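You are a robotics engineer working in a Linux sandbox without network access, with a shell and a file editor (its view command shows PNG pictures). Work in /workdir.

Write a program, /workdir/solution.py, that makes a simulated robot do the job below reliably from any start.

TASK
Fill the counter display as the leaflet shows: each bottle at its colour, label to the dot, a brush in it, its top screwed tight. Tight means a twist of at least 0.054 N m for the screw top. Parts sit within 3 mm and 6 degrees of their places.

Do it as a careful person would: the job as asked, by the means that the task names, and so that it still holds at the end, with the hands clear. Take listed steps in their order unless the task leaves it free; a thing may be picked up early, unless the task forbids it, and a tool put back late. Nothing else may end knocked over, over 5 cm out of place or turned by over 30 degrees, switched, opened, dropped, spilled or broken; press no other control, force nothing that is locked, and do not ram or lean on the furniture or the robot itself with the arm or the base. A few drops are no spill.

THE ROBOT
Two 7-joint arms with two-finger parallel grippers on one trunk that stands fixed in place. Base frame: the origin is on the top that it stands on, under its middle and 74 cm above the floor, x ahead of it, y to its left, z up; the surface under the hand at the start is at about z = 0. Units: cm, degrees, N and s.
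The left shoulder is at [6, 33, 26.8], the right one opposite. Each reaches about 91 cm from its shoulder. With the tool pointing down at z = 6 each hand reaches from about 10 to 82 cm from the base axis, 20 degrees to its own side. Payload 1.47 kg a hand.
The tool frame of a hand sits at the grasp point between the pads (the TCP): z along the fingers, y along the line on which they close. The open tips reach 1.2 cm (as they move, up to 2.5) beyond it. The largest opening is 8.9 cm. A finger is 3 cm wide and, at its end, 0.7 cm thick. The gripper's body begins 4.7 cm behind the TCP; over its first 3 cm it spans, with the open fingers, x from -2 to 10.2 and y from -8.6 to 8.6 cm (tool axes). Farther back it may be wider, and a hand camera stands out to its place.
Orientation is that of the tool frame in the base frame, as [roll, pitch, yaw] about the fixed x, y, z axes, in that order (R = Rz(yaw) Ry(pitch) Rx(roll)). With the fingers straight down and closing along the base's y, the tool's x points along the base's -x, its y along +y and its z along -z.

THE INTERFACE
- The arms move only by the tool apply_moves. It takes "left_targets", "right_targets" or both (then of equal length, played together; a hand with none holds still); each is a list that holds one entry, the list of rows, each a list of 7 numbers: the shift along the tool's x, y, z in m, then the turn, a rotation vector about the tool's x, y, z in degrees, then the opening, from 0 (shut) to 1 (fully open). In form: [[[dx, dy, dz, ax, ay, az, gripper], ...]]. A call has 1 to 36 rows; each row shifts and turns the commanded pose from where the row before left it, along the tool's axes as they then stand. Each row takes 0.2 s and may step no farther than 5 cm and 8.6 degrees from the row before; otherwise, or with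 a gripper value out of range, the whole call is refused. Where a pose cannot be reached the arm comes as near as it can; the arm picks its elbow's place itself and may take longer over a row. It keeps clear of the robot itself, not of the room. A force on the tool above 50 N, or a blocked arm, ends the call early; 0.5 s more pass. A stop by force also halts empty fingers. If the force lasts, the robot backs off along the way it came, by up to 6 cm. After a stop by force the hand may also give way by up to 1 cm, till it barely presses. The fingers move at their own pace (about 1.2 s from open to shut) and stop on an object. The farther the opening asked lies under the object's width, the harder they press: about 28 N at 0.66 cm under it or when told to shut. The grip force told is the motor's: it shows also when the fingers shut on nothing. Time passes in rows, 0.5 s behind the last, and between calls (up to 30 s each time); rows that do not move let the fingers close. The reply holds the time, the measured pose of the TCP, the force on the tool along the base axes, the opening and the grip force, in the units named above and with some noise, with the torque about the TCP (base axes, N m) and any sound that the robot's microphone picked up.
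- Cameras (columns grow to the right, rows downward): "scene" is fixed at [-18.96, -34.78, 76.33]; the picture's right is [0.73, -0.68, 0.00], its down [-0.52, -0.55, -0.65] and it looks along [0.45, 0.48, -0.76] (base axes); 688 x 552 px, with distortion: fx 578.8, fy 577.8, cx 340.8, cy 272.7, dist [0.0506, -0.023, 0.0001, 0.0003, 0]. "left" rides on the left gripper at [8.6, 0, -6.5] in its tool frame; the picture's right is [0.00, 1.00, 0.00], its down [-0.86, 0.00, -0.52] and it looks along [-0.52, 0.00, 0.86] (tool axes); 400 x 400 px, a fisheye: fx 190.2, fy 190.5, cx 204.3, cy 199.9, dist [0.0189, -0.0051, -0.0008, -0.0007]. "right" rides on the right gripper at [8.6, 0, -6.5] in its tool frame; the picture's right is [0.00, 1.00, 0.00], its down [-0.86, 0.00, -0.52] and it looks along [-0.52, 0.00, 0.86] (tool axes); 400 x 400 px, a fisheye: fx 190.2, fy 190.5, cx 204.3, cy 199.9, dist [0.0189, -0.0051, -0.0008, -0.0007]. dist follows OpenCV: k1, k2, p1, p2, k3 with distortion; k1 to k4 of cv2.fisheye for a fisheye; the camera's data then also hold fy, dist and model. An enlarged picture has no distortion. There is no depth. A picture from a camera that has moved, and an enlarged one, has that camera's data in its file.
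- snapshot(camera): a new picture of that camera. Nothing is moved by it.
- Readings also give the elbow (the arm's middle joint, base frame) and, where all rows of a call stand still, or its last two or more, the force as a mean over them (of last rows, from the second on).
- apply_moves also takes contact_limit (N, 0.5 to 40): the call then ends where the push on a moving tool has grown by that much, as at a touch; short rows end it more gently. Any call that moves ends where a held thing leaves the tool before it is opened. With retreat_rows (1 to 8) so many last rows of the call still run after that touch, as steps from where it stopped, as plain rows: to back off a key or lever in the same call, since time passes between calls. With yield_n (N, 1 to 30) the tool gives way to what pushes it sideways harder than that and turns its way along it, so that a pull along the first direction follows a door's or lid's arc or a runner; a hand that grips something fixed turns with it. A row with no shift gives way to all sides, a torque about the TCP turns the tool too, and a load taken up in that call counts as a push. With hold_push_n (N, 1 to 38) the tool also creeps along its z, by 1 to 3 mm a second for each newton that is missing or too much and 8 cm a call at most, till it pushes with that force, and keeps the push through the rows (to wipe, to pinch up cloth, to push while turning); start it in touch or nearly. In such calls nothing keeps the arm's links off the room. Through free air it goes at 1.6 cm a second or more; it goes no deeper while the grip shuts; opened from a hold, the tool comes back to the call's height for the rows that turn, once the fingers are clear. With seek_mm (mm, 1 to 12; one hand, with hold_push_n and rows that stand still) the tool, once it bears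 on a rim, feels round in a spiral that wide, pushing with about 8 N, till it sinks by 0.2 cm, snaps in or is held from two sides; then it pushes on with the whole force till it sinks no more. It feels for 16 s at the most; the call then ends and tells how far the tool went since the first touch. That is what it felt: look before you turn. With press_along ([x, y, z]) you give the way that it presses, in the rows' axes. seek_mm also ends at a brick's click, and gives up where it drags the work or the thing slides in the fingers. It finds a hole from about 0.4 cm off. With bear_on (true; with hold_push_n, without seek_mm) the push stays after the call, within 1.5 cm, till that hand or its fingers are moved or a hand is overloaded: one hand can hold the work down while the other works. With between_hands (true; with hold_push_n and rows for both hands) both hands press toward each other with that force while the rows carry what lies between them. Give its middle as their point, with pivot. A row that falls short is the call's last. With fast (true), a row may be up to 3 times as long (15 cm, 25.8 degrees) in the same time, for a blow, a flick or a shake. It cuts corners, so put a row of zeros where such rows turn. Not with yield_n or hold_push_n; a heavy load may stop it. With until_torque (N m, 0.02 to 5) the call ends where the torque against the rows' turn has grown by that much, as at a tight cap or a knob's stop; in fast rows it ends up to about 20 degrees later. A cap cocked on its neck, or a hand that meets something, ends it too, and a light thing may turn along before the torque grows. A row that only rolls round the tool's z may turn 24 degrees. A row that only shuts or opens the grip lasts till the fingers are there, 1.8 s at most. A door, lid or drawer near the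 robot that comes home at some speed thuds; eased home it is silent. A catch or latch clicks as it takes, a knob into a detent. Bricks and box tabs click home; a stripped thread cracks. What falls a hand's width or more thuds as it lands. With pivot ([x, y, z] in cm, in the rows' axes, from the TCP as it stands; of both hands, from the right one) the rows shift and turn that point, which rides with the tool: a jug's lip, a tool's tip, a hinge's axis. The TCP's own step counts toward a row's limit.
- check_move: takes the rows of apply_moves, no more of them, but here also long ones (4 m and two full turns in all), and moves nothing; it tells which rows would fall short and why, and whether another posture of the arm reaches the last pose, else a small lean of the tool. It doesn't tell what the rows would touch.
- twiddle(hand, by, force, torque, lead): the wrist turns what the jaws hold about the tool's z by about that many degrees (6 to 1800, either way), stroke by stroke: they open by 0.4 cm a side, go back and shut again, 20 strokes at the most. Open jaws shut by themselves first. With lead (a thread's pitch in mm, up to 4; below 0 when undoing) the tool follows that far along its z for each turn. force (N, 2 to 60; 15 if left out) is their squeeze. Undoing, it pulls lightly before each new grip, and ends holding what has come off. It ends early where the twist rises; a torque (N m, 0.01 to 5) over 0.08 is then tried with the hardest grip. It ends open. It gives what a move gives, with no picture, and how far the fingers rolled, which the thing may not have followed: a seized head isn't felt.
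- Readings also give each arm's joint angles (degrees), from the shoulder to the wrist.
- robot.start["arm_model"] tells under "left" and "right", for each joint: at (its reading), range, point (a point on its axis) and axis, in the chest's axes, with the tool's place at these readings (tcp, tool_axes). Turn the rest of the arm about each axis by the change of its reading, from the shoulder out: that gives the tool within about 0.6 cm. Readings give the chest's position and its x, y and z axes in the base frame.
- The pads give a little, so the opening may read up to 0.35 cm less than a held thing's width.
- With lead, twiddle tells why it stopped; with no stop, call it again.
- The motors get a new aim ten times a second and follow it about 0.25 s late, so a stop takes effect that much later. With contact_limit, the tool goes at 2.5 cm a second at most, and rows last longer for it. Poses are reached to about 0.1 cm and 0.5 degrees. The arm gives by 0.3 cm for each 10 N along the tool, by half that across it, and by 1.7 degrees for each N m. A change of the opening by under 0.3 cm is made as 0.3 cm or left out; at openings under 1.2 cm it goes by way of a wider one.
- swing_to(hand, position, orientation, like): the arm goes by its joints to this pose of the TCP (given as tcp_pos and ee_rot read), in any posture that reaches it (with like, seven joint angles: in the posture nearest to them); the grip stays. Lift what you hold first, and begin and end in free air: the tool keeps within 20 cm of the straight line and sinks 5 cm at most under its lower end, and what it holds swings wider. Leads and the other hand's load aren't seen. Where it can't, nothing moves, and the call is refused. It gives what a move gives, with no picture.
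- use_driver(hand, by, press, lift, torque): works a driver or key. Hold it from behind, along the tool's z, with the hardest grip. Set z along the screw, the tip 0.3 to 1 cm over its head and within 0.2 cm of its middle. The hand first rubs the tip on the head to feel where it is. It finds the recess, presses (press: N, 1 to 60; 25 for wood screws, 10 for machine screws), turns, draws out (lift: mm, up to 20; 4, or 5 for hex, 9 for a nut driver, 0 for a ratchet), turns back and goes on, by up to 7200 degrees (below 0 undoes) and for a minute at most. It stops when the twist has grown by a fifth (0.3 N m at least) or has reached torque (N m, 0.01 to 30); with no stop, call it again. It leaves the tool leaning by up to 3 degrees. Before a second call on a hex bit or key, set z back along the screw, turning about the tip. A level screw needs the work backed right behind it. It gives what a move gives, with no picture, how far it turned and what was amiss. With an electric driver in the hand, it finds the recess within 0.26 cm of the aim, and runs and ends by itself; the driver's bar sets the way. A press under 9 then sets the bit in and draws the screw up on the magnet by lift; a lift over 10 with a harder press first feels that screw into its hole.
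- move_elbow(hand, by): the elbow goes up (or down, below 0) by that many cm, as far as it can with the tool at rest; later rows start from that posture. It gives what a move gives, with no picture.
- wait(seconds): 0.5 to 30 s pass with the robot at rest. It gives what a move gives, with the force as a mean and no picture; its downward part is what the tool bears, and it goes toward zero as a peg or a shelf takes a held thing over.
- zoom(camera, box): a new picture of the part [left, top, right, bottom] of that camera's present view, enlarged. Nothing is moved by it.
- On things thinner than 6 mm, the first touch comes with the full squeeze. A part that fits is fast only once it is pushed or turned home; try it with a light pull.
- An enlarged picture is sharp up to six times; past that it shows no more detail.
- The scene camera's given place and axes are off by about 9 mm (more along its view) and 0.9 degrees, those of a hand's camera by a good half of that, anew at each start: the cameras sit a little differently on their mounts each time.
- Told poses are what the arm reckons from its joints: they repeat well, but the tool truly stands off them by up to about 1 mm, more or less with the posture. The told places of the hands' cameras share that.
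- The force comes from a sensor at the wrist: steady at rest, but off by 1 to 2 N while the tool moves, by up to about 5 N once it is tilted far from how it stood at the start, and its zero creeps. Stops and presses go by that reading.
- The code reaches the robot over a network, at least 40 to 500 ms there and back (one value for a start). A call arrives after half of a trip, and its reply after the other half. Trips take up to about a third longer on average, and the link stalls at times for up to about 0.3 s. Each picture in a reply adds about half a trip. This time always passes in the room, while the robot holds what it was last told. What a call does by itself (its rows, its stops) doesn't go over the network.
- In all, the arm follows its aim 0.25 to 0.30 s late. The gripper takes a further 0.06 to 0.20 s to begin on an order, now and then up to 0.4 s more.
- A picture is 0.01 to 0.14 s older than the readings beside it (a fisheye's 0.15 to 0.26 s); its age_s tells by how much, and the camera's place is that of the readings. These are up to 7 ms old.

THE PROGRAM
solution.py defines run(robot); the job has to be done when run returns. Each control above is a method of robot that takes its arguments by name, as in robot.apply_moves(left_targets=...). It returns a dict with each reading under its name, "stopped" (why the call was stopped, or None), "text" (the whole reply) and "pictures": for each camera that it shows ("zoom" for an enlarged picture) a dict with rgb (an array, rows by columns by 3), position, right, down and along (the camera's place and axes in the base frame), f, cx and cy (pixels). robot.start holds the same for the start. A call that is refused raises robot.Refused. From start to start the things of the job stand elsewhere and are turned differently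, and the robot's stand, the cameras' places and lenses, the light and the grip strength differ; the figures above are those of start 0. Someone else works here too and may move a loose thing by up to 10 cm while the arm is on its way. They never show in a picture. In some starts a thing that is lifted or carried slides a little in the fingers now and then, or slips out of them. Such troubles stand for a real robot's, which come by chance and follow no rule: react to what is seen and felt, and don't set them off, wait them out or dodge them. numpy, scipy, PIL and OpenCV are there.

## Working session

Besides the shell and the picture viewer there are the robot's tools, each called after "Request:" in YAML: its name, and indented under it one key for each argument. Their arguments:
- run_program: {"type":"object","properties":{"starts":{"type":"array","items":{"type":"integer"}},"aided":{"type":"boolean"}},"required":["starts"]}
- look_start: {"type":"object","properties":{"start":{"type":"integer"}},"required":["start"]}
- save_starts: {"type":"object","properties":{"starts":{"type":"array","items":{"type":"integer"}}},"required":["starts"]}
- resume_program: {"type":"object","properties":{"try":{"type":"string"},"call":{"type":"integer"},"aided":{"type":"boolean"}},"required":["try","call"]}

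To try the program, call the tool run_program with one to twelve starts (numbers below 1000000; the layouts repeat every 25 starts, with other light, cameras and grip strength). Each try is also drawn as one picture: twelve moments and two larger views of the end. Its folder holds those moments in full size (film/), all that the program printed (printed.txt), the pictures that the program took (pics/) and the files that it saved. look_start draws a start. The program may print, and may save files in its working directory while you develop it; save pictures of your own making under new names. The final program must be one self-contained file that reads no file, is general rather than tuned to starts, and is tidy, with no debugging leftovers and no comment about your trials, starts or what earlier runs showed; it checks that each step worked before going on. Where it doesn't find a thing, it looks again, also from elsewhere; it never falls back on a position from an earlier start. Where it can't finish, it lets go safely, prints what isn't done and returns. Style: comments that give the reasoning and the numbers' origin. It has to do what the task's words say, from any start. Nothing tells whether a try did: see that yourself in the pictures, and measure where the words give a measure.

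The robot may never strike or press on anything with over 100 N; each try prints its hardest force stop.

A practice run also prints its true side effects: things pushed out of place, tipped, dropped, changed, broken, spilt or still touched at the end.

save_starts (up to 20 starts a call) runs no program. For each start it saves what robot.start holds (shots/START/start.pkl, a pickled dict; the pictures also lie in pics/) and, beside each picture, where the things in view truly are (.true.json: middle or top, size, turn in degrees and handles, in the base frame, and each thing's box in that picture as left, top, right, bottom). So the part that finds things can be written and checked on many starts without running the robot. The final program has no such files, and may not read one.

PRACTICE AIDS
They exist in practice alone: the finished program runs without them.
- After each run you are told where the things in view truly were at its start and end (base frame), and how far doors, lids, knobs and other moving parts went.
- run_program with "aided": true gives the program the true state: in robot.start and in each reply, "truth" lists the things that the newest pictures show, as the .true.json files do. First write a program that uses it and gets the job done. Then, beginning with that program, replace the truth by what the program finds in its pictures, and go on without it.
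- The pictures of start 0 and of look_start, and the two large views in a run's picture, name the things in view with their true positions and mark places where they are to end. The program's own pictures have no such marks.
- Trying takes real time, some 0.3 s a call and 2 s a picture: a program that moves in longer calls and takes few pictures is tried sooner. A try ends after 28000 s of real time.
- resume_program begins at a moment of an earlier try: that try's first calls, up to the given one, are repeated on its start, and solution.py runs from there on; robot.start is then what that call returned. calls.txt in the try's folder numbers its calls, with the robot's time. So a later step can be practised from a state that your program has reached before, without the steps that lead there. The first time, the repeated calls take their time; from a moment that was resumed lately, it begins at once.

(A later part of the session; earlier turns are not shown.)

```bash
cd /workdir; cat src/90_job.py
```

```text
# ======================================================================================
# Finding the things, at first and again
# ======================================================================================

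# The leaflet's steps in their order, and how many things each of them takes.
STEPS = {"bottle": 6, "brush": 6, "top": 6, "card": 1}


class Finder:
    def __init__(self, room, mover, eyes):
        self.room, self.mover, self.eyes = room, mover, eyes

    def lacks(self, *kinds):
        return any(len(self.room.all(kind)) < STEPS[kind] for kind in kinds)

    def look_round(self):
        """Find the display, learn the cameras on it, and map the table on both sides."""
        room, eyes = self.room, self.eyes
        for hand in room.hands:
            hand.move(hand.aim.raised(max(33 - hand.aim.p[2], 0)), rest=0)
            eyes.add(hand.snapshot())
        display = eyes.find_display()
        for hand in sorted(room.hands, key=self.mover.cost_of):
            display = eyes.learn_camera(hand, display)
            side = np.sign(hand.arm.shoulder[1])
            for x, y in ((46, 8), (46, 32), (42, 54), (22, 38)):
                eyes.overview(x, display.p[1] + side * y, hands=[hand])
            eyes.overview(12, side * 14, hands=[hand])
        room.things = [Thing("display", display)]
        table = TableMap(eyes.survey)
        self.find_blocks(table)
        room.furniture.carve(eyes.survey, room.things)
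        self.find_small_things(table)
        room.furniture.carve(eyes.survey, room.things)

    def find_blocks(self, table, kinds=("rack", "rest"), near=None):
        """Find the rack with its brushes and the rest with its card, or note that they moved."""
        for kind in kinds:
            known = self.room.all(kind)
            others = [thing for thing in self.room.things
                      if thing not in known and thing.base not in known]
            pose = table.find_block(kind, others, near, 15)
            if pose is not None and known:
                if abs(wrap(pose.yaw - known[0].pose.yaw)) > 90:
                    pose = pose @ upright((0, 0, 0), 180)
                self.room.shift(known[0], pose)
            elif pose is not None:
                block = Thing(kind, pose)
                rider, seats = ("brush", RACK_HOLES) if kind == "rack" else ("card", [CARD_SEAT])
                self.room.things += [block] + [Thing(rider, pose @ Pose(p), block) for p in seats]

    def find_at(self, spot, reach=2.0):
        """Look closely at a spot. Tells if a thing was there that wasn't known."""
        thing = self.eyes.examine(spot, reach)
        if thing is None or not self.lacks(thing.kind) or any(
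                norm(thing.middle - other.middle) < 1.5 for other in self.room.things):
            return False
        dbg("found", thing.kind, thing.middle, thing.pose.R[2, 2], truth_of(thing.kind, thing.middle))  # DBG
        self.room.things.append(thing)
        return True

    def find_small_things(self, table, near=None, most_misses=8):
        spots = table.spots(self.room.things)
        dbg("spots", np.array([score for score, _ in spots[:18]]))  # DBG
        for _, spot in spots:
            if not self.lacks("bottle", "brush", "top") or most_misses == 0:
                break
            is_near = near is None or norm((spot - near)[:2]) < 16
            if is_near and all(norm((thing.middle - spot)[:2]) > 2.2 for thing in self.room.things):
                most_misses -= not self.find_at(spot)

    def find_on_blocks(self, near=None):
        """What has dropped may lie on the display or the rack, where the map doesn't show it."""
        spots = [block.middle + x * block.pose.R[:, 0]
                 for kind, xs in (("display", (-12, -4, 4, 12)), ("rack", (-2, 2)))
                 for block in self.room.all(kind) for x in xs]
        for spot in spots:
            if self.lacks("bottle", "brush", "top") and (near is None or norm(spot - near) < 25):
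                self.find_at(spot, 6.0)

    def map_again(self, near=None):
        """A new map, about a place or of the whole table."""
        self.eyes.survey = []
        if near is None:
            middle = self.room.all("display")[0].middle[1]
            places = [(x, middle + y) for y in range(-42, 43, 21) for x in (14, 30, 46)]
        else:
            x, y = np.clip(near[0], 14, 36), near[1]
            places = [(x - 6, y - 14), (x + 10, y - 10), (x, y), (x + 10, y + 10), (x - 6, y + 14)]
        for x, y in places:
            self.eyes.overview(x, y)
        self.room.furniture.carve(self.eyes.survey, self.room.things)
        return TableMap(self.eyes.survey)

    def search_table(self):
        table = self.map_again()
        self.find_blocks(table, [kind for kind in ("rack", "rest") if not self.room.all(kind)])
        self.find_small_things(table, most_misses=4)
        self.find_on_blocks()
        self.find_small_things(table, most_misses=12)

    def find_again(self, thing, near):
        """A thing may have been moved by 10 cm, or have dropped from the hand."""
        if thing.kind == "display":
            self.room.shift(thing, self.eyes.find_display(thing.pose))
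            return
        if thing.kind == "card":
            self.map_again(near)
            self.eyes.examine_card(thing, near)
            if thing.is_fallen_card:
                return
        if thing.base is not None and thing.home is None:
            block, before = thing.base, thing.base.pose
            thing.has_stayed = self.eyes.is_in_seat(thing)
            if thing.has_stayed:
                return
            self.find_blocks(self.map_again(block.middle), [block.kind], block.pose.p)
            if before.gap(block.pose)[0] > 0.5 or thing.kind == "card":
                return
        self.room.things.remove(thing)
        if not self.find_at(near, 4.0):
            self.find_small_things(self.map_again(near), near, most_misses=3)
            self.find_on_blocks(near)
        again = self.room.things[-1]
        if again.kind == thing.kind and norm(again.middle - thing.middle) < 0.5:
            again.has_stayed, again.troubles = True, thing.troubles


# ======================================================================================
# The job
# ======================================================================================

class Job:
    def __init__(self, robot):
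        self.link = Link(robot)
        self.room = Room([Hand(self.link, side) for side in ("left", "right")])
        self.mover = Mover(self.room)
        self.eyes = Eyes(self.room, self.mover)
        self.finder = Finder(self.room, self.mover, self.eyes)
        self.worker = Worker(self.room, self.mover, self.eyes)

    def done(self, kind):
        return [thing for thing in self.room.all(kind)
                if thing.home is not None and (kind != "top" or thing.is_tight)]

    def pocket_for(self, thing):
        """A bottle goes by its colour; brushes and tops go into the next open bottle."""
        others = self.room.all(thing.kind)
        free = sorted(set(range(len(POCKETS))) - {other.home for other in others})
        if thing.kind != "bottle":
            if _S.get("few"): free = [k for k in free if k in {b.home for b in self.room.all("bottle")}]  # DBG
            return free[0]
        loose = [bottle for bottle in others if bottle.home is None]
        dots = vec(*[np.median(self.eyes.dot_colours[k], axis=0) for k in free])
        _, best = linear_sum_assignment(norm(vec(*[b.colour for b in loose])[:, None] - dots))
        return free[best[loose.index(thing)]]

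    def bring(self, thing):
        """One move of a thing: into the display if that can be done, else to a free place."""
        k = self.pocket_for(thing)
        hand = next((hand for hand in self.room.hands if hand.load is thing), None)
        if hand is None and thing.is_fallen_card:
            return self.take_up(thing)
        if hand is None:
            self.eyes.study(thing)
            planner = Planner(self.room, self.mover, thing, seat_of(thing.kind, k))
            plan = planner.best_take()
            # A push is for what has no grasp even at a second look, or has failed five times.
            is_stuck = thing.troubles > 0 if plan is None else thing.troubles % 6 == 5
            sweep = is_stuck and thing.base is None and planner.best_sweep()
            if sweep:
                dbg("SWEEP", thing.kind, thing.middle, sweep[0].side, sweep[2].p, sweep[3].p)  # DBG
                return self.worker.sweep(thing, *sweep)
            if plan is None:    # more pictures may show more room, or the thing as it really is
                self.finder.map_again(thing.middle)
                raise Missing(thing, thing.middle)
            hand, posture, grasp = plan
            dbg("TAKE", thing.kind, k, thing.middle, hand.side, "lean", np.degrees(np.arccos(-grasp.R[2, 2] * 0.9999999)), posture.round())  # DBG
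            self.worker.take(thing, hand, posture, grasp)
            if hand.load is None:
                return None
        planner = Planner(self.room, self.mover, thing, seat_of(thing.kind, k))
        plans = list(itertools.product(LIMITS, planner.goals()))
        # What didn't get home may sit askew in the fingers; it is better taken anew.
        for limit, goal in sorted(plans, key=lambda plan: hand.has_missed and plan[1] == "home"):
            plan = planner.best_put(hand, hand.hold.inverse(), goal, limit + 0.4)
            if plan: dbg("PUT", goal, limit, plan[1].p, plan[0].round())  # DBG
            if plan and goal == "home":
                return self.worker.insert(hand, *plan, k)
            if plan:
                return self.worker.set_down(hand, *plan)
        plan = thing.kind == "card" and planner.best_hand_over(hand)
        if plan:
            dbg("HAND OVER", plan[0].round(), plan[1].p, plan[2].round())  # DBG
            return self.worker.hand_over(hand, *plan)
        self.put_back(hand)
        raise Trouble(f"there is no way on for the {thing.kind}")

    def take_up(self, card):
        """A fallen card is pinched where an edge is raised; else an edge is raised first."""
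        planner = Planner(self.room, self.mover, card, SLOT)
        plan = planner.best_scoop()
        if plan:
            dbg("SCOOP", plan[0].side, plan[1].round(), plan[2], plan[4].p, "pitch", np.degrees(np.arcsin(-plan[3][1].R[2, 2])), "steeper", (card.pose @ plan[4]).gap(plan[3][1])[1])  # DBG
            return self.worker.scoop(card, *plan)
        plan = planner.best_drag()
        if plan:
            dbg("DRAG", plan[0].side, plan[1].round(), plan[2].p, plan[3].p, plan[2].R[2, 2])  # DBG
            return self.worker.drag(card, *plan)
        raise Missing(card, card.middle)

    def put_back(self, hand):
        """Set a load down where it was taken from."""
        planner, place = Planner(self.room, self.mover, hand.load, None), hand.load.pose
        _, posture = planner.reach_to_put(hand, hand.hold.inverse(), place, "back")
        if posture is None:
            raise Trouble(f"there is no way back for the {hand.load.kind}")
        self.worker.set_down(hand, posture, place)

    def tighten(self, top):
        plan = Planner(self.room, self.mover, top, seat_of("top", top.home)).best_screwing()
        if plan is None:
            raise Trouble("no hand can turn a top")
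        dbg("TIGHTEN", plan[0].side, plan[1].round(), np.degrees(np.arcsin(plan[3].R[0, 2])))  # DBG
        self.worker.tighten(top, *plan)

    def next_thing(self, kind):
        """What a hand holds; else the nearest thing, leaving those that gave trouble for last."""
        here = (self.mover.working or self.room.hands[0]).pose.p
        held = [hand.load for hand in self.room.hands if hand.load is not None]
        waiting = held or [thing for thing in self.room.all(kind) if thing not in self.done(kind)]
        return min(waiting, default=None, key=lambda thing: (
            thing.troubles, thing.home is None, norm(thing.middle - here)))

    def step(self, kind):
        """One of the leaflet's steps. After any trouble it looks again and plans anew."""
        missing, searches, troubles = None, 0, 0
        for _ in range(70):
            thing, count = self.next_thing(kind), len(self.done(kind))
            if count == STEPS[kind]:
                return
            if troubles > 12 or (thing is None and searches > 2):
                break
            try:
                if missing is not None:
                    missing, lost = None, missing
                    self.finder.find_again(lost.thing, lost.near)
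                elif thing is None or (self.finder.lacks(kind) and searches == 0):
                    searches += 1
                    self.finder.search_table()
                elif thing.home is not None:
                    self.tighten(thing)
                else:
                    self.bring(thing)
            except SETBACKS as trouble:
                if not isinstance(trouble, Trouble): dbg("GLITCH", _tb.format_exc())  # DBG
                dbg("TROUBLE", trouble); dump(self, "trouble")  # DBG
                missing = trouble if isinstance(trouble, Missing) else None
                troubles += 1
                if thing is not None:
                    thing.troubles += 1
            if len(self.done(kind)) > count:
                dbg("DONE", kind, count + 1, truth_of(kind, thing.middle))  # DBG
                searches = troubles = 0
                for hand in self.room.hands:
                    hand.failed_postures = []
        raise Trouble(f"a {kind} can't be found or brought to its place")

    def do(self):
        for tries_left in (2, 1, 0):
            try:
                self.finder.look_round()
                break
            except SETBACKS:
                dbg("TROUBLE", _sys.exc_info()[1])  # DBG
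                self.eyes.forget()
                if not tries_left:
                    raise
        dump(self, "seen")  # DBG
        for kind in STEPS:
            self.step(kind)

    def withdraw(self):
        """Set down what is still held, and take both arms up and away from the table."""
        for hand in self.room.hands:
            with contextlib.suppress(*SETBACKS):
                if hand.load is not None:
                    self.put_back(hand)
        for hand in sorted(self.room.hands, key=self.mover.cost_of):
            with contextlib.suppress(*SETBACKS):
                self.mover.park(hand, vec(60, 0, 0))


def run(robot):
    job = Job(robot)
    try:
        job.do()
        print("The display is filled.")
    except SETBACKS as trouble:
        left = [f"{count - len(job.done(kind))} x {kind}" for kind, count in STEPS.items()
                if len(job.done(kind)) < count]
        print(f"Not done: {', '.join(left)}, as {trouble}.")
    job.withdraw()
```

```bash
cd /workdir; cat src/80_plan.py
```

```text
# ======================================================================================
# Choosing a hand, a grasp and a place
# ======================================================================================

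PAD = 1.55      # half a pad's width
HOVER = 7.0     # how far before its work a hand stops to look
SWEEP = 7.0     # how far a thing is pushed where no grasp reaches it

# How much wider than a thing the fingers open to come down, and to let go. The latter
# clears the neighbouring pockets.
OPEN = {"bottle": 1.8, "top": 1.5, "brush": 1.3, "card": 2.8}
LET_GO = {"bottle": 0.8, "top": 1.0, "brush": 1.0, "card": 1.3}

# From how high a thing is put down. The card's foot has to pass over the tops in the display.
DESCENT = {"bottle": HOVER, "top": HOVER, "brush": HOVER, "card": 10.0}

# Grips as (lean of the tool from the thing's axis, height of the pads' lowest corner over
# the thing's foot, how far their other corner reaches past the axis). The heights clear a
# pocket's rim, the table and the rack; the reach clears the table under a lying thing.
# A brush's leans from 45 degrees on are for one that has dropped and lies at 84 degrees.
GRIPS = {"bottle": [(0, 1.6, PAD)] + [(lean, 1.45, 1.2) for lean in (15, 38, 58, 90)],
         "top": [(0, 1.2, PAD), (38, 0.35, 0.78), (58, 0.35, 0.78), (90, 0.15, 0.78)],
         "brush": [(0, 4.4, PAD), (15, 4.4, 2.45), (30, 4.4, 2.15), (45, 2.5, 0.52),
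                   (58, 2.3, 0.52), (84, 3.0, 0.48), (84, 1.7, 0.48), (115, 4.4, -0.85)],
         "card": [(0, 8.2, PAD)]}
NECK_GRIPS = [(lean, NECK_FROM + 0.15, past)
              for lean, past in ((15, 2.3), (16, 1.0), (26, 1.9), (38, 2.5), (58, 1.7))]
GRASP_YAWS = {"bottle": 45, "top": 15, "brush": 15, "card": 180}    # the step between them

# The most that a posture may cost (an easy one costs under 1). A stop on the table is
# preferred to an awkward posture, where ways are tight and the robot may refuse them.
LIMITS = (2.3, 3.8, 5.3, 7.0, np.inf)


def width_in(kind, grasp):
    """How wide a thing is along the closing line of a grasp."""
    line = np.abs(grasp.R[:, 1])
    if kind in LENGTHS and line[2] > 0.1:
        return LENGTHS[kind] * line[2] + WIDTHS[kind] * norm(line[:2])
    if kind == "bottle" and grasp.at((0, 0, tip_reach(NECK_WIDTH)))[2] > NECK_FROM:
        return NECK_WIDTH
    return BOTTLE_DIAGONAL if kind == "bottle" and line[:2].min() > 0.5 else WIDTHS[kind]


def opening_for(kind, pose, grasp):
    """A brush that has dropped often lies close by a block, where the fingers have less room."""
    is_dropped = kind == "brush" and not pose.is_upright
    return width_in(kind, grasp) + (0.7 if is_dropped else OPEN[kind])


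def gripping(lean, low, past, yaw, sign, width):
    """The tool's pose for a grip, at a yaw and with the camera over or under the fingers."""
    R = tool_down(yaw, sign * lean)
    corner = sign * level(yaw) * (past - 2 * PAD * np.cos(np.radians(lean))) + UP * low
    return Pose(corner + sign * PAD * R[:, 0] - tip_reach(width) * R[:, 2], R)


def grasps(kind, pose, is_cramped):
    """Tool poses in the frame of a thing that stands or lies so, with their costs."""
    for grip, yaw, sign in itertools.product(GRIPS[kind], range(0, 360, GRASP_YAWS[kind]), (1, -1)):
        width = width_in(kind, Pose(R=rot("z", yaw)))
        grasp = gripping(*grip, yaw, sign, width)
        # A top that doesn't stand upright may be taken from its open end as well.
        for each in (grasp, END_FOR_END @ grasp)[:1 + (kind == "top")]:
            if (grip[0] or sign > 0) and is_handy(pose.R @ each.R):
                if not pose.is_upright:
                    yield 2 * (1 + (pose @ each).R[2, 2]), each
                elif width == WIDTHS[kind]:
                    yield grip[0] / 25, each
    # Close to the robot or the furniture, the broad side of the hand has room only at some
    # yaws. These grasps allow more of them, and serve to take a thing to a better place.
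    if kind == "bottle" and pose.is_upright and is_cramped:
        for grip, yaw, sign in itertools.product(NECK_GRIPS, range(0, 360, 15), (1, -1)):
            yield 1 + grip[0] / 25, gripping(*grip, yaw, sign, NECK_WIDTH)
    if kind in LENGTHS and abs(pose.R[2, 2]) < 0.1:
        yield from cross_grasps(kind, pose, is_cramped)


CARD_GRASPS = [gripping(*GRIPS["card"][0], yaw, 1, CARD_THICKNESS) for yaw in (0, 180)]


def cross_grasps(kind, pose, is_cramped):
    """A lying thing by its two ends, or askew; then the pads turn it straight as they shut."""
    middle = pose.at((0, 0, LENGTHS[kind] / 2))
    for side, askew, tilt in itertools.product((0, 90, 180, 270), (0, 15, -15, 30, -30),
                                               (0, 25, -25, 45, -45, 58, -58)):
        by_ends = side % 180 > 0
        if by_ends != (askew == 0):
            continue
        R = tool_down(heading(pose.R[:, 2]) + side + askew, tilt)
        # The pads' lowest corner reaches past the axis by as much as in the other grips.
        inside = 0.78 / (abs(R[2, 0]) - R[2, 2])
        width = width_in(kind, Pose(R=pose.R.T @ R))
        tcp = (middle + (inside - tip_reach(width)) * R[:, 2]
               + np.sign(tilt) * (PAD - inside) * R[:, 0])
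        cost = 0.5 + abs(tilt) / 60 + abs(askew) / 15
        yield cost, pose.inverse() @ Pose(tcp, R)
        if by_ends and tilt and is_cramped:     # the pads cover only the nearer half of each end
            yield cost + 0.5, pose.inverse() @ Pose(tcp - 0.8 * unit(R[:, 2] * (1, 1, 0)), R)


def scoops(pose):
    """Pinches on a long edge of a card that has fallen, as (cost, opening, path, grasp).

    The hand is too thick to come in along the card, so it comes in more steeply, with one
    tip under the edge. As it rises, the card swings up about its far edge into the grasp.
    """
    points, tip = (pose @ CARD_MIDDLE).at(card_points(0.2)), tip_reach(CARD_THICKNESS)
    for edge, x, yaw, lean, steeper, (depth, air) in itertools.product(
            (Pose(), UPSIDE_DOWN), np.linspace(-6.6, 6.6, 7), (0, 180), (0, 25),
            (0, 15, 30, 42, 54), ((2.2, 1.1), (1.3, 0.7))):
        entry = edge @ Pose((x, 0, CARD_HEIGHT), tool_down(yaw, lean))
        inward = Pose((0, 0, depth - tip))
        tool = min((pose @ entry @ Pose(R=rot("x", sign * steeper)) @ inward for sign in (1, -1)),
                   key=lambda tool: tool.R[2, 2])
        across, aside, ahead = tool.local(points).T
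        pinched = aside[(np.abs(across) < PAD + 0.1) & (ahead < tip + 0.1)]
        tool = tool @ Pose((0, (pinched.min() + pinched.max()) / 2, 0))
        before, after = (pose @ entry).R[:, 2], tool.R[:, 2]
        far = entry.local(CARD_CORNERS)[:, 2].max()
        arc = [tool.shifted(far * (before - way)) for way in (unit(before + after), after)]
        yield (abs(x) / 4 + lean / 40 + steeper / 30 + 2.2 - depth, np.ptp(pinched) + air,
               [backed(tool), tool, *arc, arc[-1].raised(HOVER)], entry @ inward)


def is_handy(R):
    """At the table the pads have to be level, and the fingers to point down by 28 degrees."""
    return abs(R[2, 1]) < 0.05 and R[2, 2] < -0.47


def backed(pose, by=HOVER):
    return pose @ Pose((0, 0, -by))


def lifted(kind, tool):
    """Out of the rack or the rest straight up; off the table, back the way the hand came."""
    return backed(tool, 2.5).raised(1) if kind in ("bottle", "top") else tool.raised(DESCENT[kind])


class Planner:
    """Plans for one thing in the room as it stands, or as if the thing had another pose.

    A thing goes home, to its seat in the display, if some grasp allows that. Else it is
    stood on the open table to be taken anew. If even that can't be done, it is first
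    shifted to a better place; a top that stands on its head has to lie in between.
    """

    def __init__(self, room, mover, thing, seat, pose=None):
        self.room, self.mover, self.thing, self.seat = room, mover, thing, seat
        self.kind, self.pose = thing.kind, pose or thing.pose
        self.display = room.all("display")[0].pose
        self.known = {}

    def goals(self):
        goals = ["home"] if self.thing.is_oriented else []
        goals += ["stand"] if self.kind in ("bottle", "top") else []
        goals += ["lie"] if self.kind == "top" and self.pose.is_inverted else []
        return goals + ([] if self.pose.is_upright or self.kind == "card" else ["shift"])

    def remember(self, name, pose, find):
        key = (name, *np.round(pose.p, 1), *np.round(pose.R, 2).ravel())
            self.known[key] = find()

    def homes(self):
        """Poses in the display; a round thing may sit at any yaw."""
        yaws = range(0, 360, 30) if self.kind in ("top", "brush") else [0]
        places = [(0.0, self.display @ upright(self.seat, yaw)) for yaw in yaws]
        if self.kind == "card":     # both of its faces bear the same print
            places.append((5.0, self.display @ upright(self.seat, 180)))
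        return places

    def air(self, points):
        """How far points are from all but this thing."""
        others = [thing for thing in self.room.things if thing is not self.thing]
        solids = Solids(FIXTURES + [box for thing in others for box in thing.boxes()])
        return np.minimum(solids.distance(points), self.room.furniture.distance(points))

    def free_places(self, stance):
        """Poses on the open table, best within both arms' easy reach."""
        points = grid(np.arange(13, 43, 3), np.arange(-45, 46, 3), [3]).reshape(-1, 3)
        air = self.air(points)
        reach = vec(*[norm((points - hand.arm.shoulder)[:, :2]) for hand in self.room.hands])
        way = norm((points - self.pose.p)[:, :2])
        cost = (np.maximum(9 - air, 0) / 3 + way / 60 + np.maximum(reach.max(axis=0) - 58, 0) / 8
                + np.maximum(28 - reach.min(axis=0), 0) / 5)
        cost[air < 3.5] = np.inf
        if self.pose.is_upright:
            cost[way < 4] = np.inf
        places = []
        while len(places) < 180 and np.isfinite(cost.min()):
            best = points[cost.argmin()]
            places += [(cost.min(), upright(best * (1, 1, 0), yaw) @ stance)
                       for yaw in range(0, 360, 30)]
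            cost[norm(points - best) < 7] = np.inf
        return places

    def places(self, goal):
        if goal in ("home", "screw"):
            return self.homes()
        middle = self.pose.at(CORES[self.kind].mean(axis=0))
        stance = {"stand": Pose(), "lie": LYING.get(self.kind),
                  "shift": self.pose.shifted(-self.room.ground(middle))}[goal]
        return self.remember(("places", goal), self.pose, lambda: self.free_places(stance))

    def leads_on(self, place, goal, limit):
        """Whether the thing can make its next move from this place, with some ease to spare."""
        if goal == "home":
            return True
        if self.kind == "top" and goal == "stand":
            place = upright(place.p)
        planner = Planner(self.room, self.mover, self.thing, self.seat, place)
        planner.known = self.known
        onward = "home" if place.is_upright or self.kind == "brush" else "stand"
        onward = "lie" if place.is_inverted else onward
        return self.remember(("onward", limit), place,
                             lambda: any(planner.takes(onward, limit - 0.3, hasty=True)))

    def reach(self, hand, path, opening):
        """The obstacles, and the best cost and posture for a way down to a tool's pose and up."""
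        obstacles = self.remember(hand, Pose(path[1].p.round()), lambda: self.mover.obstacles(
            hand, path[1].p, [self.thing]))
        postures = obstacles.postures(path, hand_balls(opening))
        return (obstacles, *postures[0][:2]) if postures else (obstacles, np.nan, None)

    def reach_to_take(self, hand, grasp):
        tool = self.pose @ grasp
        path = [backed(tool), tool, lifted(self.kind, tool)]
        return self.reach(hand, path, opening_for(self.kind, self.pose, grasp))[1:]

    def reach_to_put(self, hand, grasp, place, goal):
        tool, width = place @ grasp, width_in(self.kind, grasp)
        if self.kind == "brush" and goal == "home" and grasp.R[2, 2] > -0.8:
            tool = tool.raised(1.0)     # the pads stop on the bottle; the brush slides home
        over = backed(tool) if goal == "screw" else tool.raised(DESCENT[self.kind])
        path = [over, tool, backed(tool)]
        obstacles, cost, posture = self.reach(hand, path, width + LET_GO[self.kind])
        if posture is not None and goal in ("home", "screw"):
            balls = hand_balls(width)
            if goal == "home":
                balls = with_load(balls, self.kind, grasp.inverse())
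            seen = obstacles.dots_in_sight(self.display, path[0], balls)
            cost += 1.0 / seen if seen else np.nan
        if np.isfinite(cost) and goal == "screw":
            # A top is screwed on by turning the hand about it, best in few strokes.
            down = hand.arm.follow(posture[None], tool, 8)[0]
            back, forth = (obstacles.free_roll(down, way) for way in (-1, 1))
            cost += 150 / (back + forth) - forth / 300 if back + forth >= 45 else np.nan
        return cost, posture

    def serves(self, grasp, goal):
        """The display takes only a plain grasp; an askew one is too unsure to stand a thing."""
        if goal in ("home", "screw"):
            steep = grasp.R[2, 2] < (-0.5 if self.kind == "brush" else 0.1)
            return steep and width_in(self.kind, grasp) == WIDTHS[self.kind]
        return goal == "shift" or not (self.kind in LENGTHS and 0.1 < abs(grasp.R[2, 1]) < 0.9)

    def puts(self, hand, grasp, goal, limit=np.inf, hasty=False):
        """Each (cost, posture, place) that puts the thing down with this grasp, the best first."""
        def solve(option):
            cost, place = option
            more, posture = self.remember((hand, goal), place @ grasp,
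                                          lambda: self.reach_to_put(hand, grasp, place, goal))
            return (more, (cost + more, posture, place)) if more <= limit else None

        places = self.places(goal) if self.serves(grasp, goal) else []
        options = [(cost, (cost, place)) for cost, place in places
                   if goal in ("home", "screw") or is_handy(place.R @ grasp.R)]
        usual = {"home": 0.7, "screw": -1}.get(goal, 1.5)
        return ranked(options, solve, np.inf if hasty else usual)

    def takes(self, goal, limit, hasty=False):
        """Each (hand, posture, grasp) with which the thing can be put at a goal, the best first."""
        def solve(option):
            hand, grasp = option
            cost, posture = self.remember((hand, "take"), self.pose @ grasp,
                                          lambda: self.reach_to_take(hand, grasp))
            for more, _, _ in self.puts(hand, grasp, goal, limit, hasty) if cost <= limit else ():
                return cost + more, (hand, posture, grasp)
            return None

        options = [(cost + self.mover.cost_of(hand), (hand, grasp))
                   for cost, grasp in grasps(self.kind, self.pose, limit > LIMITS[0])
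                   if self.serves(grasp, goal) for hand in self.room.hands]
        return ranked(options, solve, np.inf if hasty else 0.5)

    def best_put(self, hand, grasp, goal, limit):
        """The best (posture, place) from which the thing can go on, or None."""
        for _, posture, place in itertools.islice(self.puts(hand, grasp, goal, limit), 30):
            if self.leads_on(place, goal, limit):
                return posture, place
        return None

    def best_take(self):
        for limit, goal in itertools.product(LIMITS, self.goals()):
            for hand, posture, grasp in itertools.islice(self.takes(goal, limit), 6):
                if self.best_put(hand, grasp, goal, limit):
                    dbg("plan", goal, limit)  # DBG
                    return hand, posture, grasp
        return None

    def best_sweep(self):
        """(hand, posture, start, end) to push a thing out of a corner with the shut fingers."""
        def solve(option):
            hand, start, end = option
            cost, posture = self.reach(hand, [start.raised(HOVER), start, end], 0.0)[1:]
            return None if posture is None else (cost, (hand, posture, start, end))

        middle, options = self.thing.middle, []
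        load, balls = vec(*LOAD_BALLS[self.kind]), hand_balls(0.0)
        pads = balls[balls[:, 2] > 0]
        for yaw in range(0, 360, 15):
            way = level(yaw)
            track = middle + np.linspace(0, SWEEP, 8)[:, None] * way
            air = self.air(track)
            # The track has to end in the open, and well ahead of the table's near edge.
            if air.min() < min(air[0] - 0.2, 1.5) or air[-1] < 3.5 or track[-1, 0] < 5:
                continue
            rear = np.min((self.pose.at(load[:, :3]) - middle) @ way - load[:, 3])
            for turned, tilt, aside in itertools.product(range(0, 360, 90), (0, 25, -25),
                                                         (0, 1, -1)):
                # The tips go down just behind the thing and keep 0.25 cm over the ground.
                R = tool_down(yaw + turned, tilt)
                front, low = np.max(pads[:, :3] @ R.T @ vec(way, -UP).T + pads[:, 3:4], axis=0)
                at = Pose(self.room.ground(middle) + aside * level(yaw + 90) + UP * (low + 0.25), R)
                ends = at.shifted((rear - front - 0.4) * way), at.shifted((SWEEP - front - 1) * way)
                cost = max(8 - air[-1], 0) / 2 + abs(tilt) / 25 + abs(aside)
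                options += [(cost, (hand, *ends)) for hand in self.room.hands]
        return next(ranked(options, solve), None)

    def best_scoop(self):
        """(hand, posture, opening, path, grasp) to take up a card that has fallen."""
        def solve(option):
            hand, opening, path, grasp = option
            cost, posture = self.reach(hand, path, opening)[1:]
            if posture is None:
                return None
            # Its own way home saves passing it to the other hand.
            onward = [more + cost for extra, holder, each in (
                (0, hand, grasp), *((2, self.room.other(hand), each) for each in CARD_GRASPS))
                for more in [extra + put[0] for put in self.puts(holder, each, "home")]]
            return (min(onward), (hand, posture, opening, path, grasp)) if onward else None

        options = [(cost + self.mover.cost_of(hand), (hand, *scoop))
                   for cost, *scoop in scoops(self.pose) for hand in self.room.hands]
        return next(ranked(options, solve, 1.5), None)

    def best_drag(self):
        """(hand, posture, start, end) to slide a card by its low edge up onto its rest.

        Once its middle is over the rest, it tips level and its edges stand out in the air.
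        """
        def solve(option):
            hand, start, end = option
            cost, posture = self.reach(hand, [start.raised(HOVER), start, end], 0.0)[1:]
            return None if posture is None else (cost, (hand, posture, start, end))

        middle, normal = self.thing.middle, self.pose.R[:, 1]
        uphill = unit(normal * (1, 1, 0) * -normal[2])
        onto = [way for way in np.arange(0, 10, 0.2)
                if self.room.ground(middle + way * uphill)[2] == REST_TOP]
        points = (self.pose @ CARD_MIDDLE).at(card_points(0.2)).reshape(-1, 3)
        points = points[np.abs((points - middle) @ np.cross(UP, uphill)) < 0.2]
        edge = points[points[:, 2].argmin()]
        if not onto or edge[2] > 1.0:
            return None
        options = []
        for inside, lean, sign in itertools.product((0.6, 2.0), (0, 20, 40), (1, -1)):
            tip = gripping(lean, 0.3 * inside + 0.4, 2 * PAD * np.cos(np.radians(lean)),
                           heading(-sign * uphill), sign, 0.0)
            start = tip.shifted(edge + inside * uphill)
            options += [(inside + lean / 40, (hand, start, start.shifted((onto[0] + 2) * uphill)))
                        for hand in self.room.hands]
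        return next(ranked(options, solve), None)

    def best_hand_over(self, giver):
        """(posture, pose) for the giver, and (posture, grasp) for the other hand.

        The hands meet high between the shoulders, with the card's top toward the taker.
        """
        def solve(option):
            place, grasp = option
            pose, tool = place @ giver.hold.inverse(), place @ grasp
            for cost, posture, _ in self.mover.obstacles(giver, place.p).postures(
                    [pose, backed(pose)], self.mover.balls(giver)):
                for more, other, _ in Obstacles(self.room, taker, posture, [self.thing]).postures(
                        [backed(tool), tool], hand_balls(opening_for("card", place, grasp))):
                    return cost + more, (posture, pose, other, grasp)
            return None

        taker = self.room.other(giver)
        side = np.sign(taker.arm.shoulder[1])
        options = [(0.0, (Pose((x, 0, 36), rot("x", -side * lean) @ rot("z", roll))
                          @ CARD_MIDDLE.inverse(), grasp))
                   for grasp in CARD_GRASPS if any(self.puts(taker, grasp, "home"))
                   for x in (30, 38) for lean in (90, 65) for roll in range(0, 360, 45)]
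        return next(ranked(options, solve, 3.0), None)

    def best_screwing(self):
        """(hand, posture, place, grasp) to turn a top; the hand leans only where it must."""
        def solve(option):
            hand, grasp = option
            for cost, posture, place in self.puts(hand, grasp, "screw"):
                return cost, (hand, posture, place, grasp)
            return None

        # With the TCP on the top's axis, a push down adds nothing to the twist that is read.
        tcp = UP * (GRIPS["top"][0][1] + tip_reach(TOP_WIDTH))
        options = [(self.mover.cost_of(hand) + cost, (hand, Pose(tcp, tool_down(0, lean))))
                   for hand in self.room.hands
                   for cost, lean in ((0, 0), (1.2, 15), (1.2, -15), (1.5, 30), (1.5, -30))]
        return next(ranked(options, solve), None)
```

```bash
cd /workdir; cat src/85_work.py
```

```text
# ======================================================================================
# Taking and putting
# ======================================================================================

# Where a thing's foot sits in the display, and how high above that it would meet the rim
# which it has to pass: a pocket's, a neck's, a brush's head or the slot's.
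SEAT_HEIGHTS = {"bottle": 1.2, "brush": 1.9, "top": 5.5}
RIMS = {"bottle": 1.0, "brush": 4.2, "top": 1.6, "card": DISPLAY_TOP - SLOT[2]}
SLIDE = 1.0     # room for a load that has slid down in the fingers

# The task asks for 0.054 N m, and the torque reads to 0.015. The thread runs freely for
# nearly two turns; then its twist rises to 0.1 within 25 degrees, where it bottoms out.
SNUG, TIGHT = 0.03, 0.075
FREE_THREAD, LEAD = 690.0, 0.25     # degrees, and cm for each turn


def seat_of(kind, k):
    return SLOT if kind == "card" else vec(*POCKETS[k][:2], SEAT_HEIGHTS[kind])


def tries(spread, pitch, count):
    """Shifts along two axes, the likeliest first for errors of this spread."""
    steps = pitch * np.arange(-8, 9)
    shifts = grid(steps, steps).reshape(-1, 2)
    return shifts[np.argsort(norm(shifts / spread), kind="stable")[:count]]


class Worker:
    def __init__(self, room, mover, eyes):
        self.room, self.mover, self.eyes = room, mover, eyes

    def grasp(self, hand, thing, tool):
        """From over a thing, go down and shut the fingers on it."""
        hand.width, opening = width_in(thing.kind, thing.pose.inverse() @ tool), hand.asked
        hand.move(backed(tool, HOVER - 2), rest=0)
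        if hand.move(tool, contact_limit=5) and hand.pose.gap(tool)[0] > 0.3:
            hand.move(backed(tool), rest=0)
            raise Missing(thing, thing.middle)
        # A thing that is held over its edges may turn onto its faces.
        hand.grip(min(WIDTHS[thing.kind], hand.width) - 0.8)
        dbg("gripped", thing.kind, hand.side, hand.opening, tool.local(hand.pose.p))  # DBG
        if hand.is_empty or hand.opening > hand.width + 0.3:
            hand.grip(opening)
            hand.move(backed(tool), rest=0)
            raise Missing(thing, thing.middle)
        # The pads centre the thing between them, but along them it stays where it was.
        hand.hold = (tool.inverse() @ thing.pose).shifted(-tool.local(hand.pose.p) * (1, 0, 1))
        hand.load, hand.has_missed = thing, False

    def take(self, thing, hand, posture, grasp):
        """Pick a thing up, unless the last look shows it turned otherwise than it seemed."""
        hand.grip(opening_for(thing.kind, thing.pose, grasp))
        self.mover.go(hand, posture, backed(thing.pose @ grasp), thing.middle)
        hand.move(backed(thing.pose @ grasp), rest=0)
        view = self.eyes.view(hand.zoom(*sight_of(thing)), thing)
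        try:
            self.eyes.confirm(view, thing)
            if read_marks(view, thing):
                dbg("turned otherwise")  # DBG
                return
            tool = thing.pose @ grasp
            hand.check_reach(backed(tool), tool, lifted(thing.kind, tool))
            self.grasp(hand, thing, tool)
        except Missing:
            hand.failed_postures.append(posture)
            raise
        hand.move(lifted(thing.kind, tool), step=2.5, rest=0)
        hand.zoom(hand.pose.at(hand.hold.at(CORES[thing.kind].mean(axis=0))), 3.5)  # DBG

    def sweep(self, thing, hand, posture, start, end):
        """Push a thing along the table. Where it comes to rest has to be seen afterward."""
        hand.grip(0.0)
        self.mover.go(hand, posture, start.raised(HOVER), thing.middle)
        hand.move(start.raised(HOVER), rest=0)
        hand.check_reach(start, end)
        if not hand.move(start, step=0.4, contact_limit=4):
            hand.move(end, step=0.4, contact_limit=6)
        near = thing.middle + hand.aim.p - start.p
        hand.move(hand.aim.raised(HOVER), rest=0)
        raise Missing(thing, near)

    def drag(self, card, hand, posture, start, end):
        """Press lightly on a card and slide it along; the tips grip it better than the table."""
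        hand.grip(0.0)
        self.mover.go(hand, posture, start.raised(HOVER), card.middle)
        hand.move(start.raised(HOVER), rest=0)
        hand.check_reach(start, end)
        if self.touch_down(hand, start.raised(-0.8), limit=2) > -0.4:
            dbg("drag from", hand.pose.p - start.p, hand.reading("wrist_force"))  # DBG
            hand.move(hand.aim.shifted(end.p - start.p), step=0.15, hold_push_n=3,
                      press_along=(-UP @ start.R).tolist())
            dbg("drag to", hand.pose.p - end.p, hand.reading("wrist_force"))  # DBG
            hand.move(hand.aim.shifted(1.5 * unit(start.p - end.p) + UP), step=0.3, rest=0)
        hand.move(hand.aim.raised(HOVER), rest=0)
        raise Missing(card, card.middle)

    def scoop(self, card, hand, posture, opening, path, grasp):
        """Pinch a fallen card by a raised edge and swing it up."""
        over, tool, *up = path
        hand.grip(opening)
        self.mover.go(hand, posture, over, card.middle)
        hand.move(over, rest=0)
        hand.check_reach(tool, *up)
        hand.move(backed(tool, 3.5), rest=0)
        if not hand.move(tool, step=0.4, contact_limit=4):
            hand.zoom(hand.pose.at((0, 0, 2)), 6)  # DBG
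            hand.grip(0.0)
        dbg("scooped", hand.opening, tool.local(hand.pose.p), hand.reading("wrist_force"), hand.reading("ft_torque"))  # DBG
        if hand.asked > 0 or hand.opening < CARD_THICKNESS / 2:
            hand.grip(opening)
            hand.move(over, rest=0)
            hand.failed_postures.append(posture)
            raise Missing(card, card.middle)
        hand.load, hand.hold, hand.width = card, grasp.inverse(), CARD_THICKNESS
        card.pose = card.base.pose @ Pose(CARD_SEAT)    # where it goes if it is put back
        hand.move(*up, step=0.8, rest=0)
        dbg("  up", hand.opening, hand.reading("wrist_force")); hand.zoom(hand.pose.at((0, 0, 6)), 9); hand.link.call("snapshot", camera="scene"); dbg("  truth", truth_of("card", (hand.pose @ hand.hold @ CARD_MIDDLE).p))  # DBG

    def hand_over(self, giver, posture, pose, taker_posture, grasp):
        """Pass the card to the other hand, which takes it by the middle of its top edge."""
        card, seat, taker = giver.load, giver.load.pose, self.room.other(giver)
        tool = pose @ giver.hold @ grasp
        self.mover.go(giver, posture, pose, tool.p)
        giver.move(pose, rest=0)
        taker.grip(opening_for("card", seat, grasp))
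        self.mover.travel(taker, taker_posture, backed(tool))
        card.pose = pose @ giver.hold
        try:
            self.grasp(taker, card, tool)
        finally:
            card.pose = seat
        self.let_go(giver, "card")

    @staticmethod
    def let_go(hand, kind):
        hand.load = None
        hand.grip(hand.width + LET_GO[kind])
        hand.aim = hand.pose
        hand.move(backed(hand.aim, 3), step=1.5, rest=0)
        hand.move(backed(hand.aim, HOVER - 3), rest=0)

    def carry(self, hand, posture, place):
        """Bring the load over a place; gives the tool's pose for that place."""
        tool = place @ hand.hold.inverse()
        self.mover.go(hand, posture, tool.raised(DESCENT[hand.load.kind]), tool.p)
        hand.move(tool.raised(DESCENT[hand.load.kind]), rest=0)
        hand.check_reach(tool, backed(tool))
        hand.zoom(hand.pose.at(hand.hold.at(CORES[hand.load.kind].mean(axis=0))), 3.5)  # DBG
        return tool

    @staticmethod
    def touch_down(hand, tool, rim=0.0, limit=3.0, step=0.18):
        """Go down to just under a pose, slowly from where the load may meet a rim.

        Gives how far over the pose the hand has stopped.
        """
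        slow_from = tool.raised(rim + SLIDE)
        if hand.aim.p[2] < slow_from.p[2] + 0.1 or not hand.move(slow_from, step=0.5, rest=0,
                                                                 contact_limit=4):
            hand.move(tool.raised(-0.5), step=step, contact_limit=limit)
        return hand.pose.p[2] - tool.p[2]

    def set_down(self, hand, posture, place):
        thing = hand.load
        height = self.touch_down(hand, self.carry(hand, posture, place))
        dbg("set down", thing.kind, height, hand.reading("wrist_force"))  # DBG
        if height > SLIDE + 0.5:
            hand.move(hand.aim.raised(DESCENT[thing.kind] - height), rest=0)
            hand.failed_postures.append(posture)
            raise Trouble(f"something is in the way of the {thing.kind}")
        thing.pose = place
        self.let_go(hand, thing.kind)

    def insert(self, hand, posture, place, k):
        """Put the load into the display, which is measured again from right over the place."""
        thing, display = hand.load, self.room.all("display")[0]
        seat = display.pose.inverse() @ place
        self.carry(hand, posture, place)
        self.eyes.measure_display(hand, seat.p)
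        place = display.pose @ seat
        over = (place @ hand.hold.inverse()).raised(DESCENT[thing.kind])
        hand.move(over, rest=0)
        try:
            {"bottle": self.sink_in, "brush": self.dip_in, "top": self.cap,
             "card": self.slot_in}[thing.kind](hand, place)
        except Trouble:
            hand.has_missed = True
            hand.move(hand.aim.raised(over.p[2] - hand.aim.p[2]), rest=0)
            raise
        thing.pose, thing.base, thing.home, thing.troubles = place, display, k, 0
        self.let_go(hand, thing.kind)

    def tighten(self, top, hand, posture, place, grasp):
        """Take hold from above of a top that sits on its bottle, and screw it on."""
        display = self.room.all("display")[0]
        seat = display.pose.inverse() @ place
        hand.grip(TOP_WIDTH + LET_GO["top"])
        self.mover.go(hand, posture, backed(place @ grasp), place.p)
        self.eyes.measure_display(hand, seat.p)
        top.pose = display.pose @ seat
        hand.check_reach(backed(top.pose @ grasp), top.pose @ grasp)
        self.grasp(hand, top, top.pose @ grasp)
        hand.load = None    # the bottle bears it
        wrist = Wrist(hand, self.mover.obstacles(hand, skip=[top]), grasp)
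        try:
            has_stopped = wrist.screw()
        finally:
            top.turned += wrist.turned
            wrist.go_back(wrist.angle)  # the way up is known to be free from there
            self.let_go(hand, "top")
        # A twist before the thread's end may come from the hand meeting something. It
        # counts only if a new hold on a top that is well on its way meets it at once.
        top.is_tight = has_stopped and (top.turned > FREE_THREAD
                                        or (top.turned > 360 and wrist.turned < 25))
        if not top.is_tight:
            hand.failed_postures.append(posture)
            raise Trouble("a top doesn't get tight")

    @staticmethod
    def ease_in(hand, deep_enough):
        """Get a load off the rim on which it rests; tells if the tool has sunk to a height.

        A push alone may do that, and a spiral after it would only drag the display.
        """
        for _ in range(4):
            before = hand.pose.p[2]
            hand.press(8)
            dbg("  pressed", hand.pose.p[2] - deep_enough, hand.reading("wrist_force"))  # DBG
            if before - hand.pose.p[2] < 0.15 or hand.reading("wrist_force")[2] > 5.5:
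                break
        if hand.pose.p[2] > deep_enough:
            hand.press(5, seek_mm=5)
            dbg("  sought", hand.pose.p[2] - deep_enough, hand.reading("wrist_force"))  # DBG
        height = hand.pose.p[2]
        hand.press(3)
        return height <= deep_enough

    def sink_in(self, hand, place):
        """A bottle that lands on its pocket's rim has to sink by the pocket's depth."""
        tool = place @ hand.hold.inverse()
        height = self.touch_down(hand, tool, RIMS["bottle"])
        dbg("feel bottle", height)  # DBG
        if height > 0.6 and not self.ease_in(hand, hand.pose.p[2] - 0.55):
            raise Trouble("the bottle doesn't go into its pocket")

    def dip_in(self, hand, place):
        """A brush is too slender to feel round with: where it lands, try a little beside it."""
        tool = place @ hand.hold.inverse()
        # The pads fix the brush's place across them; along them it is known less well.
        along_pads = np.cross(tool.R[:, 1], UP)
        for along, across in tries((1.0, 0.55), 0.25, 19):
            aim = tool.shifted(along * along_pads + across * tool.R[:, 1])
            hand.move(aim.raised(RIMS["brush"] + SLIDE), rest=0)
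            height = self.touch_down(hand, aim, RIMS["brush"], step=0.35)
            dbg("feel brush", along, across, height)  # DBG
            if height < 1.2:
                return
            hand.move(aim.raised(RIMS["brush"] + SLIDE), rest=0)
        raise Trouble("the brush doesn't go into the bottle")

    def cap(self, hand, place):
        """Get a top over the brush's head and onto the neck.

        The thread takes hold at once, so that lifting the top then would pull the bottle out.
        To be sure of each height, a touch on the head first tells how far the top has slid.
        """
        tool = place @ hand.hold.inverse()
        beside = tool.shifted(0.8 * tool.R[:, 1])
        hand.move(beside.raised(HOVER - 1), rest=0)
        slid = self.touch_down(hand, beside.raised(RIMS["top"]))
        if slid < -0.4:
            raise Trouble("the top meets no brush's head")
        tool = tool.raised(slid)
        hand.move(hand.aim.raised(0.5), tool.raised(RIMS["top"] + 0.5))
        self.touch_down(hand, tool, RIMS["top"])
        dbg("feel top", slid, hand.pose.p[2] - tool.p[2])  # DBG
        # Once it is past the head, that guides it onto the neck.
        if not self.ease_in(hand, tool.p[2] + 0.9):
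            raise Trouble("the top doesn't go over the brush's head")

    def slot_in(self, hand, place):
        """The slot is only 0.1 cm wider and longer than the card, so one corner goes in first.

        With that corner drawn against the slot's end, the other one just clears the rim.
        """
        rim, half = place.raised(RIMS["card"]), vec(CARD_LENGTH / 2, 0, 0)

        def tool(end, lean, inset, across, depth, yaw=0.0):
            """One corner leads by a lean, so far from its end of the slot and under the rim."""
            corner = Pose(end * half + (-end * inset, across, -depth),
                          rot("z", yaw) @ rot("y", end * lean))
            return rim @ corner @ Pose(-end * half) @ hand.hold.inverse()

        def corner(end):
            return rim.local((hand.pose @ hand.hold).at(end * half))

        # Touching the display beside the slot tells how the card now sits in the fingers.
        end = np.sign(hand.hold.R[0, 0])
        hand.move(tool(-end, 6, 0, 0.7, -8), rest=0)
        heights = {}
        for each in (-end, end):
            hand.move(tool(each, 6, 0, 0.7, -SLIDE - 0.8), rest=0)
            hand.move(tool(each, 6, 0, 0.7, 1.3), step=0.1, contact_limit=1.5)
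            heights[each] = corner(each)[2]
            hand.move(hand.aim.raised(1.0), rest=0)
        droop = np.degrees((heights[1] - heights[-1]) / CARD_LENGTH)
        dbg("card heights", heights, droop)  # DBG
        hand.hold = hand.hold @ Pose((0, 0, -(heights[1] + heights[-1]) / 2), rot("y", droop))

        # The joints stick and slip by as much as the slot's play, so each dab goes where the
        # slot is likeliest after the places that the earlier ones have really met.
        places = np.arange(-0.6, 0.6, 0.01)
        odds = np.exp(-np.abs(places) / 0.15)
        for _ in range(40):
            across = places[ndimage.gaussian_filter1d(odds, 3).argmax()]
            hand.move(tool(end, 6, 1.5, across, -0.35), rest=0)
            hand.move(tool(end, 6, 1.5, across, 0.5), step=0.08, contact_limit=1.5)
            dbg("corner", across, corner(end))  # DBG
            if corner(end)[2] < -0.3:
                across = corner(end)[1]
                break
            odds[np.abs(places - corner(end)[1]) < 0.04] *= 0.2
            odds[np.abs(places - across) < 0.04] *= 0.8
            hand.move(tool(end, 6, 1.5, across, -0.35), rest=0)
        else:
            raise Trouble("the card's corner doesn't find the slot")
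        if not hand.move(tool(end, 6, -1.2, across, 0.5), step=0.08, contact_limit=2):
            raise Trouble("the card's corner doesn't find the slot's end")
        wall = CARD_LENGTH / 2 - end * corner(end)[0]
        dbg("wall", wall, corner(end), hand.reading("wrist_force"))  # DBG
        for press, yaw in ((0.12, 0), (0.2, 0), (0.15, 0.4), (0.15, -0.4), (0.3, 0)):
            hand.move(tool(end, 3.5, wall - press, across, 0.5, yaw), angle=1.0)
            dbg("  pressed", hand.reading("wrist_force"), hand.reading("ft_torque"))  # DBG
            hand.move(tool(end, 0, wall - press, across, 0.5, yaw), angle=0.25, contact_limit=3.5)
            dbg("level", press, yaw, corner(end), corner(-end), hand.reading("wrist_force"), hand.reading("ft_torque"))  # DBG
            if corner(-end)[2] > -0.3:
                continue
            # A card that hugs a wall of the slot may catch on it halfway down.
            for aside in (0.0, 0.06, -0.06, 0.12, -0.12):
                hand.move(tool(end, 0, wall + 0.04, across + aside, 0.6, yaw))
                floor = tool(end, 0, wall + 0.04, across + aside, RIMS["card"], yaw)
                height = self.touch_down(hand, floor, 0, 5, 0.12)
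                dbg("card down", aside, height, hand.reading("wrist_force"), hand.reading("ft_torque"))  # DBG
                if height < 0.2:
                    return
                if height > 0.6:    # the other corner rests on the rim after all
                    break
        raise Trouble("the card doesn't go down into the slot")


class Wrist:
    """Turns a hand about a top that it holds from above."""

    def __init__(self, hand, obstacles, grasp):
        self.hand, self.obstacles = hand, obstacles
        self.down = -UP @ grasp.R   # the top's axis in the tool frame
        self.height = hand.aim.p[2]
        self.angle = 0.0    # where the hand stands, from where it took hold
        self.turned = 0.0   # how far it has turned the top

    def twist(self):
        return float(self.hand.reading("ft_torque")[2])

    def stroke(self, by, rise=0.0):
        return [self.hand.aim.raised(rise) @ Pose(R=turn(angle * self.down))
                for angle in np.linspace(0, by, 2 + int(abs(by) // 120))[0 if rise else 1:]]

    def room(self, way, known=0.0):
        room = max(self.obstacles.free_roll(self.hand.posture, way), known)
        while room > 0 and not self.hand.reaches(*self.stroke(way * room)):
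            room -= 15 * (1 + room // 90)
        return max(room, 0)

    def roll(self, by, rise=0.0, angle=None, **how):
        """Only rows that roll about the tool's own axis may be longer than usual."""
        start = self.hand.pose
        try:
            angle = angle or (23.5 if self.down[2] > 0.999 else 8.0)
            return self.hand.move(*self.stroke(by, rise), angle=angle, **how)
        finally:
            self.angle += by + wrap(rotvec(start.R.T @ self.hand.pose.R) @ self.down - by)

    def go_back(self, by):
        """Open and roll back. Each stroke's push takes the hand a little lower than the top."""
        self.hand.grip(TOP_WIDTH + LET_GO["top"])
        self.roll(-by, self.height - LEAD * self.turned / 360 - self.hand.aim.p[2], rest=4)

    def screw(self):
        """Turn the top stroke by stroke, at last by small steps. Tells if the twist got TIGHT."""
        self.roll(0, rest=4)
        slack, begin, end = self.twist(), 0.0, self.room(1)
        twists = None   # those read after each small step, once a stroke has met resistance
        for _ in range(80):
            if self.turned > FREE_THREAD + 300 or len(twists or []) > 11:
                break
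            if end - self.angle < 10:
                end, room = self.angle, self.room(-1, self.angle - begin)
                if room < 25:
                    break
                self.go_back(room)
                slack, begin = self.twist(), self.angle
                dbg("  back", room, slack, self.hand.reading("wrist_force"), self.hand.pose.p[2] - self.height)  # DBG
                self.hand.grip(TOP_WIDTH - 0.8)
            before = self.angle
            try:
                if twists is None:
                    # A light push follows the thread. The arm runs on for a quarter of a
                    # second after a stop, so it turns slowly.
                    if self.roll(min(end - self.angle, 165), angle=5.0, rest=0, until_torque=0.05,
                                 hold_push_n=3, press_along=self.down.tolist()):
                        twists = [0.0]
                    continue
                self.roll(4.0, rest=3)
            finally:
                self.turned += self.angle - before
            twists.append(self.twist() - slack)
            if np.mean(twists[-2:]) > TIGHT:
                dbg("screw tight", self.turned, np.array(twists))  # DBG
                # The twist has turned the bottle to the end of its play in the pocket.
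                self.roll(-4.0)
                return True
            if len(twists) > 5 and max(twists[-3:]) < SNUG:
                dbg("screw false alarm", self.turned, np.array(twists))  # DBG
                twists = None
        dbg("screw fails", self.turned, np.array(twists or []))  # DBG
        return False
```

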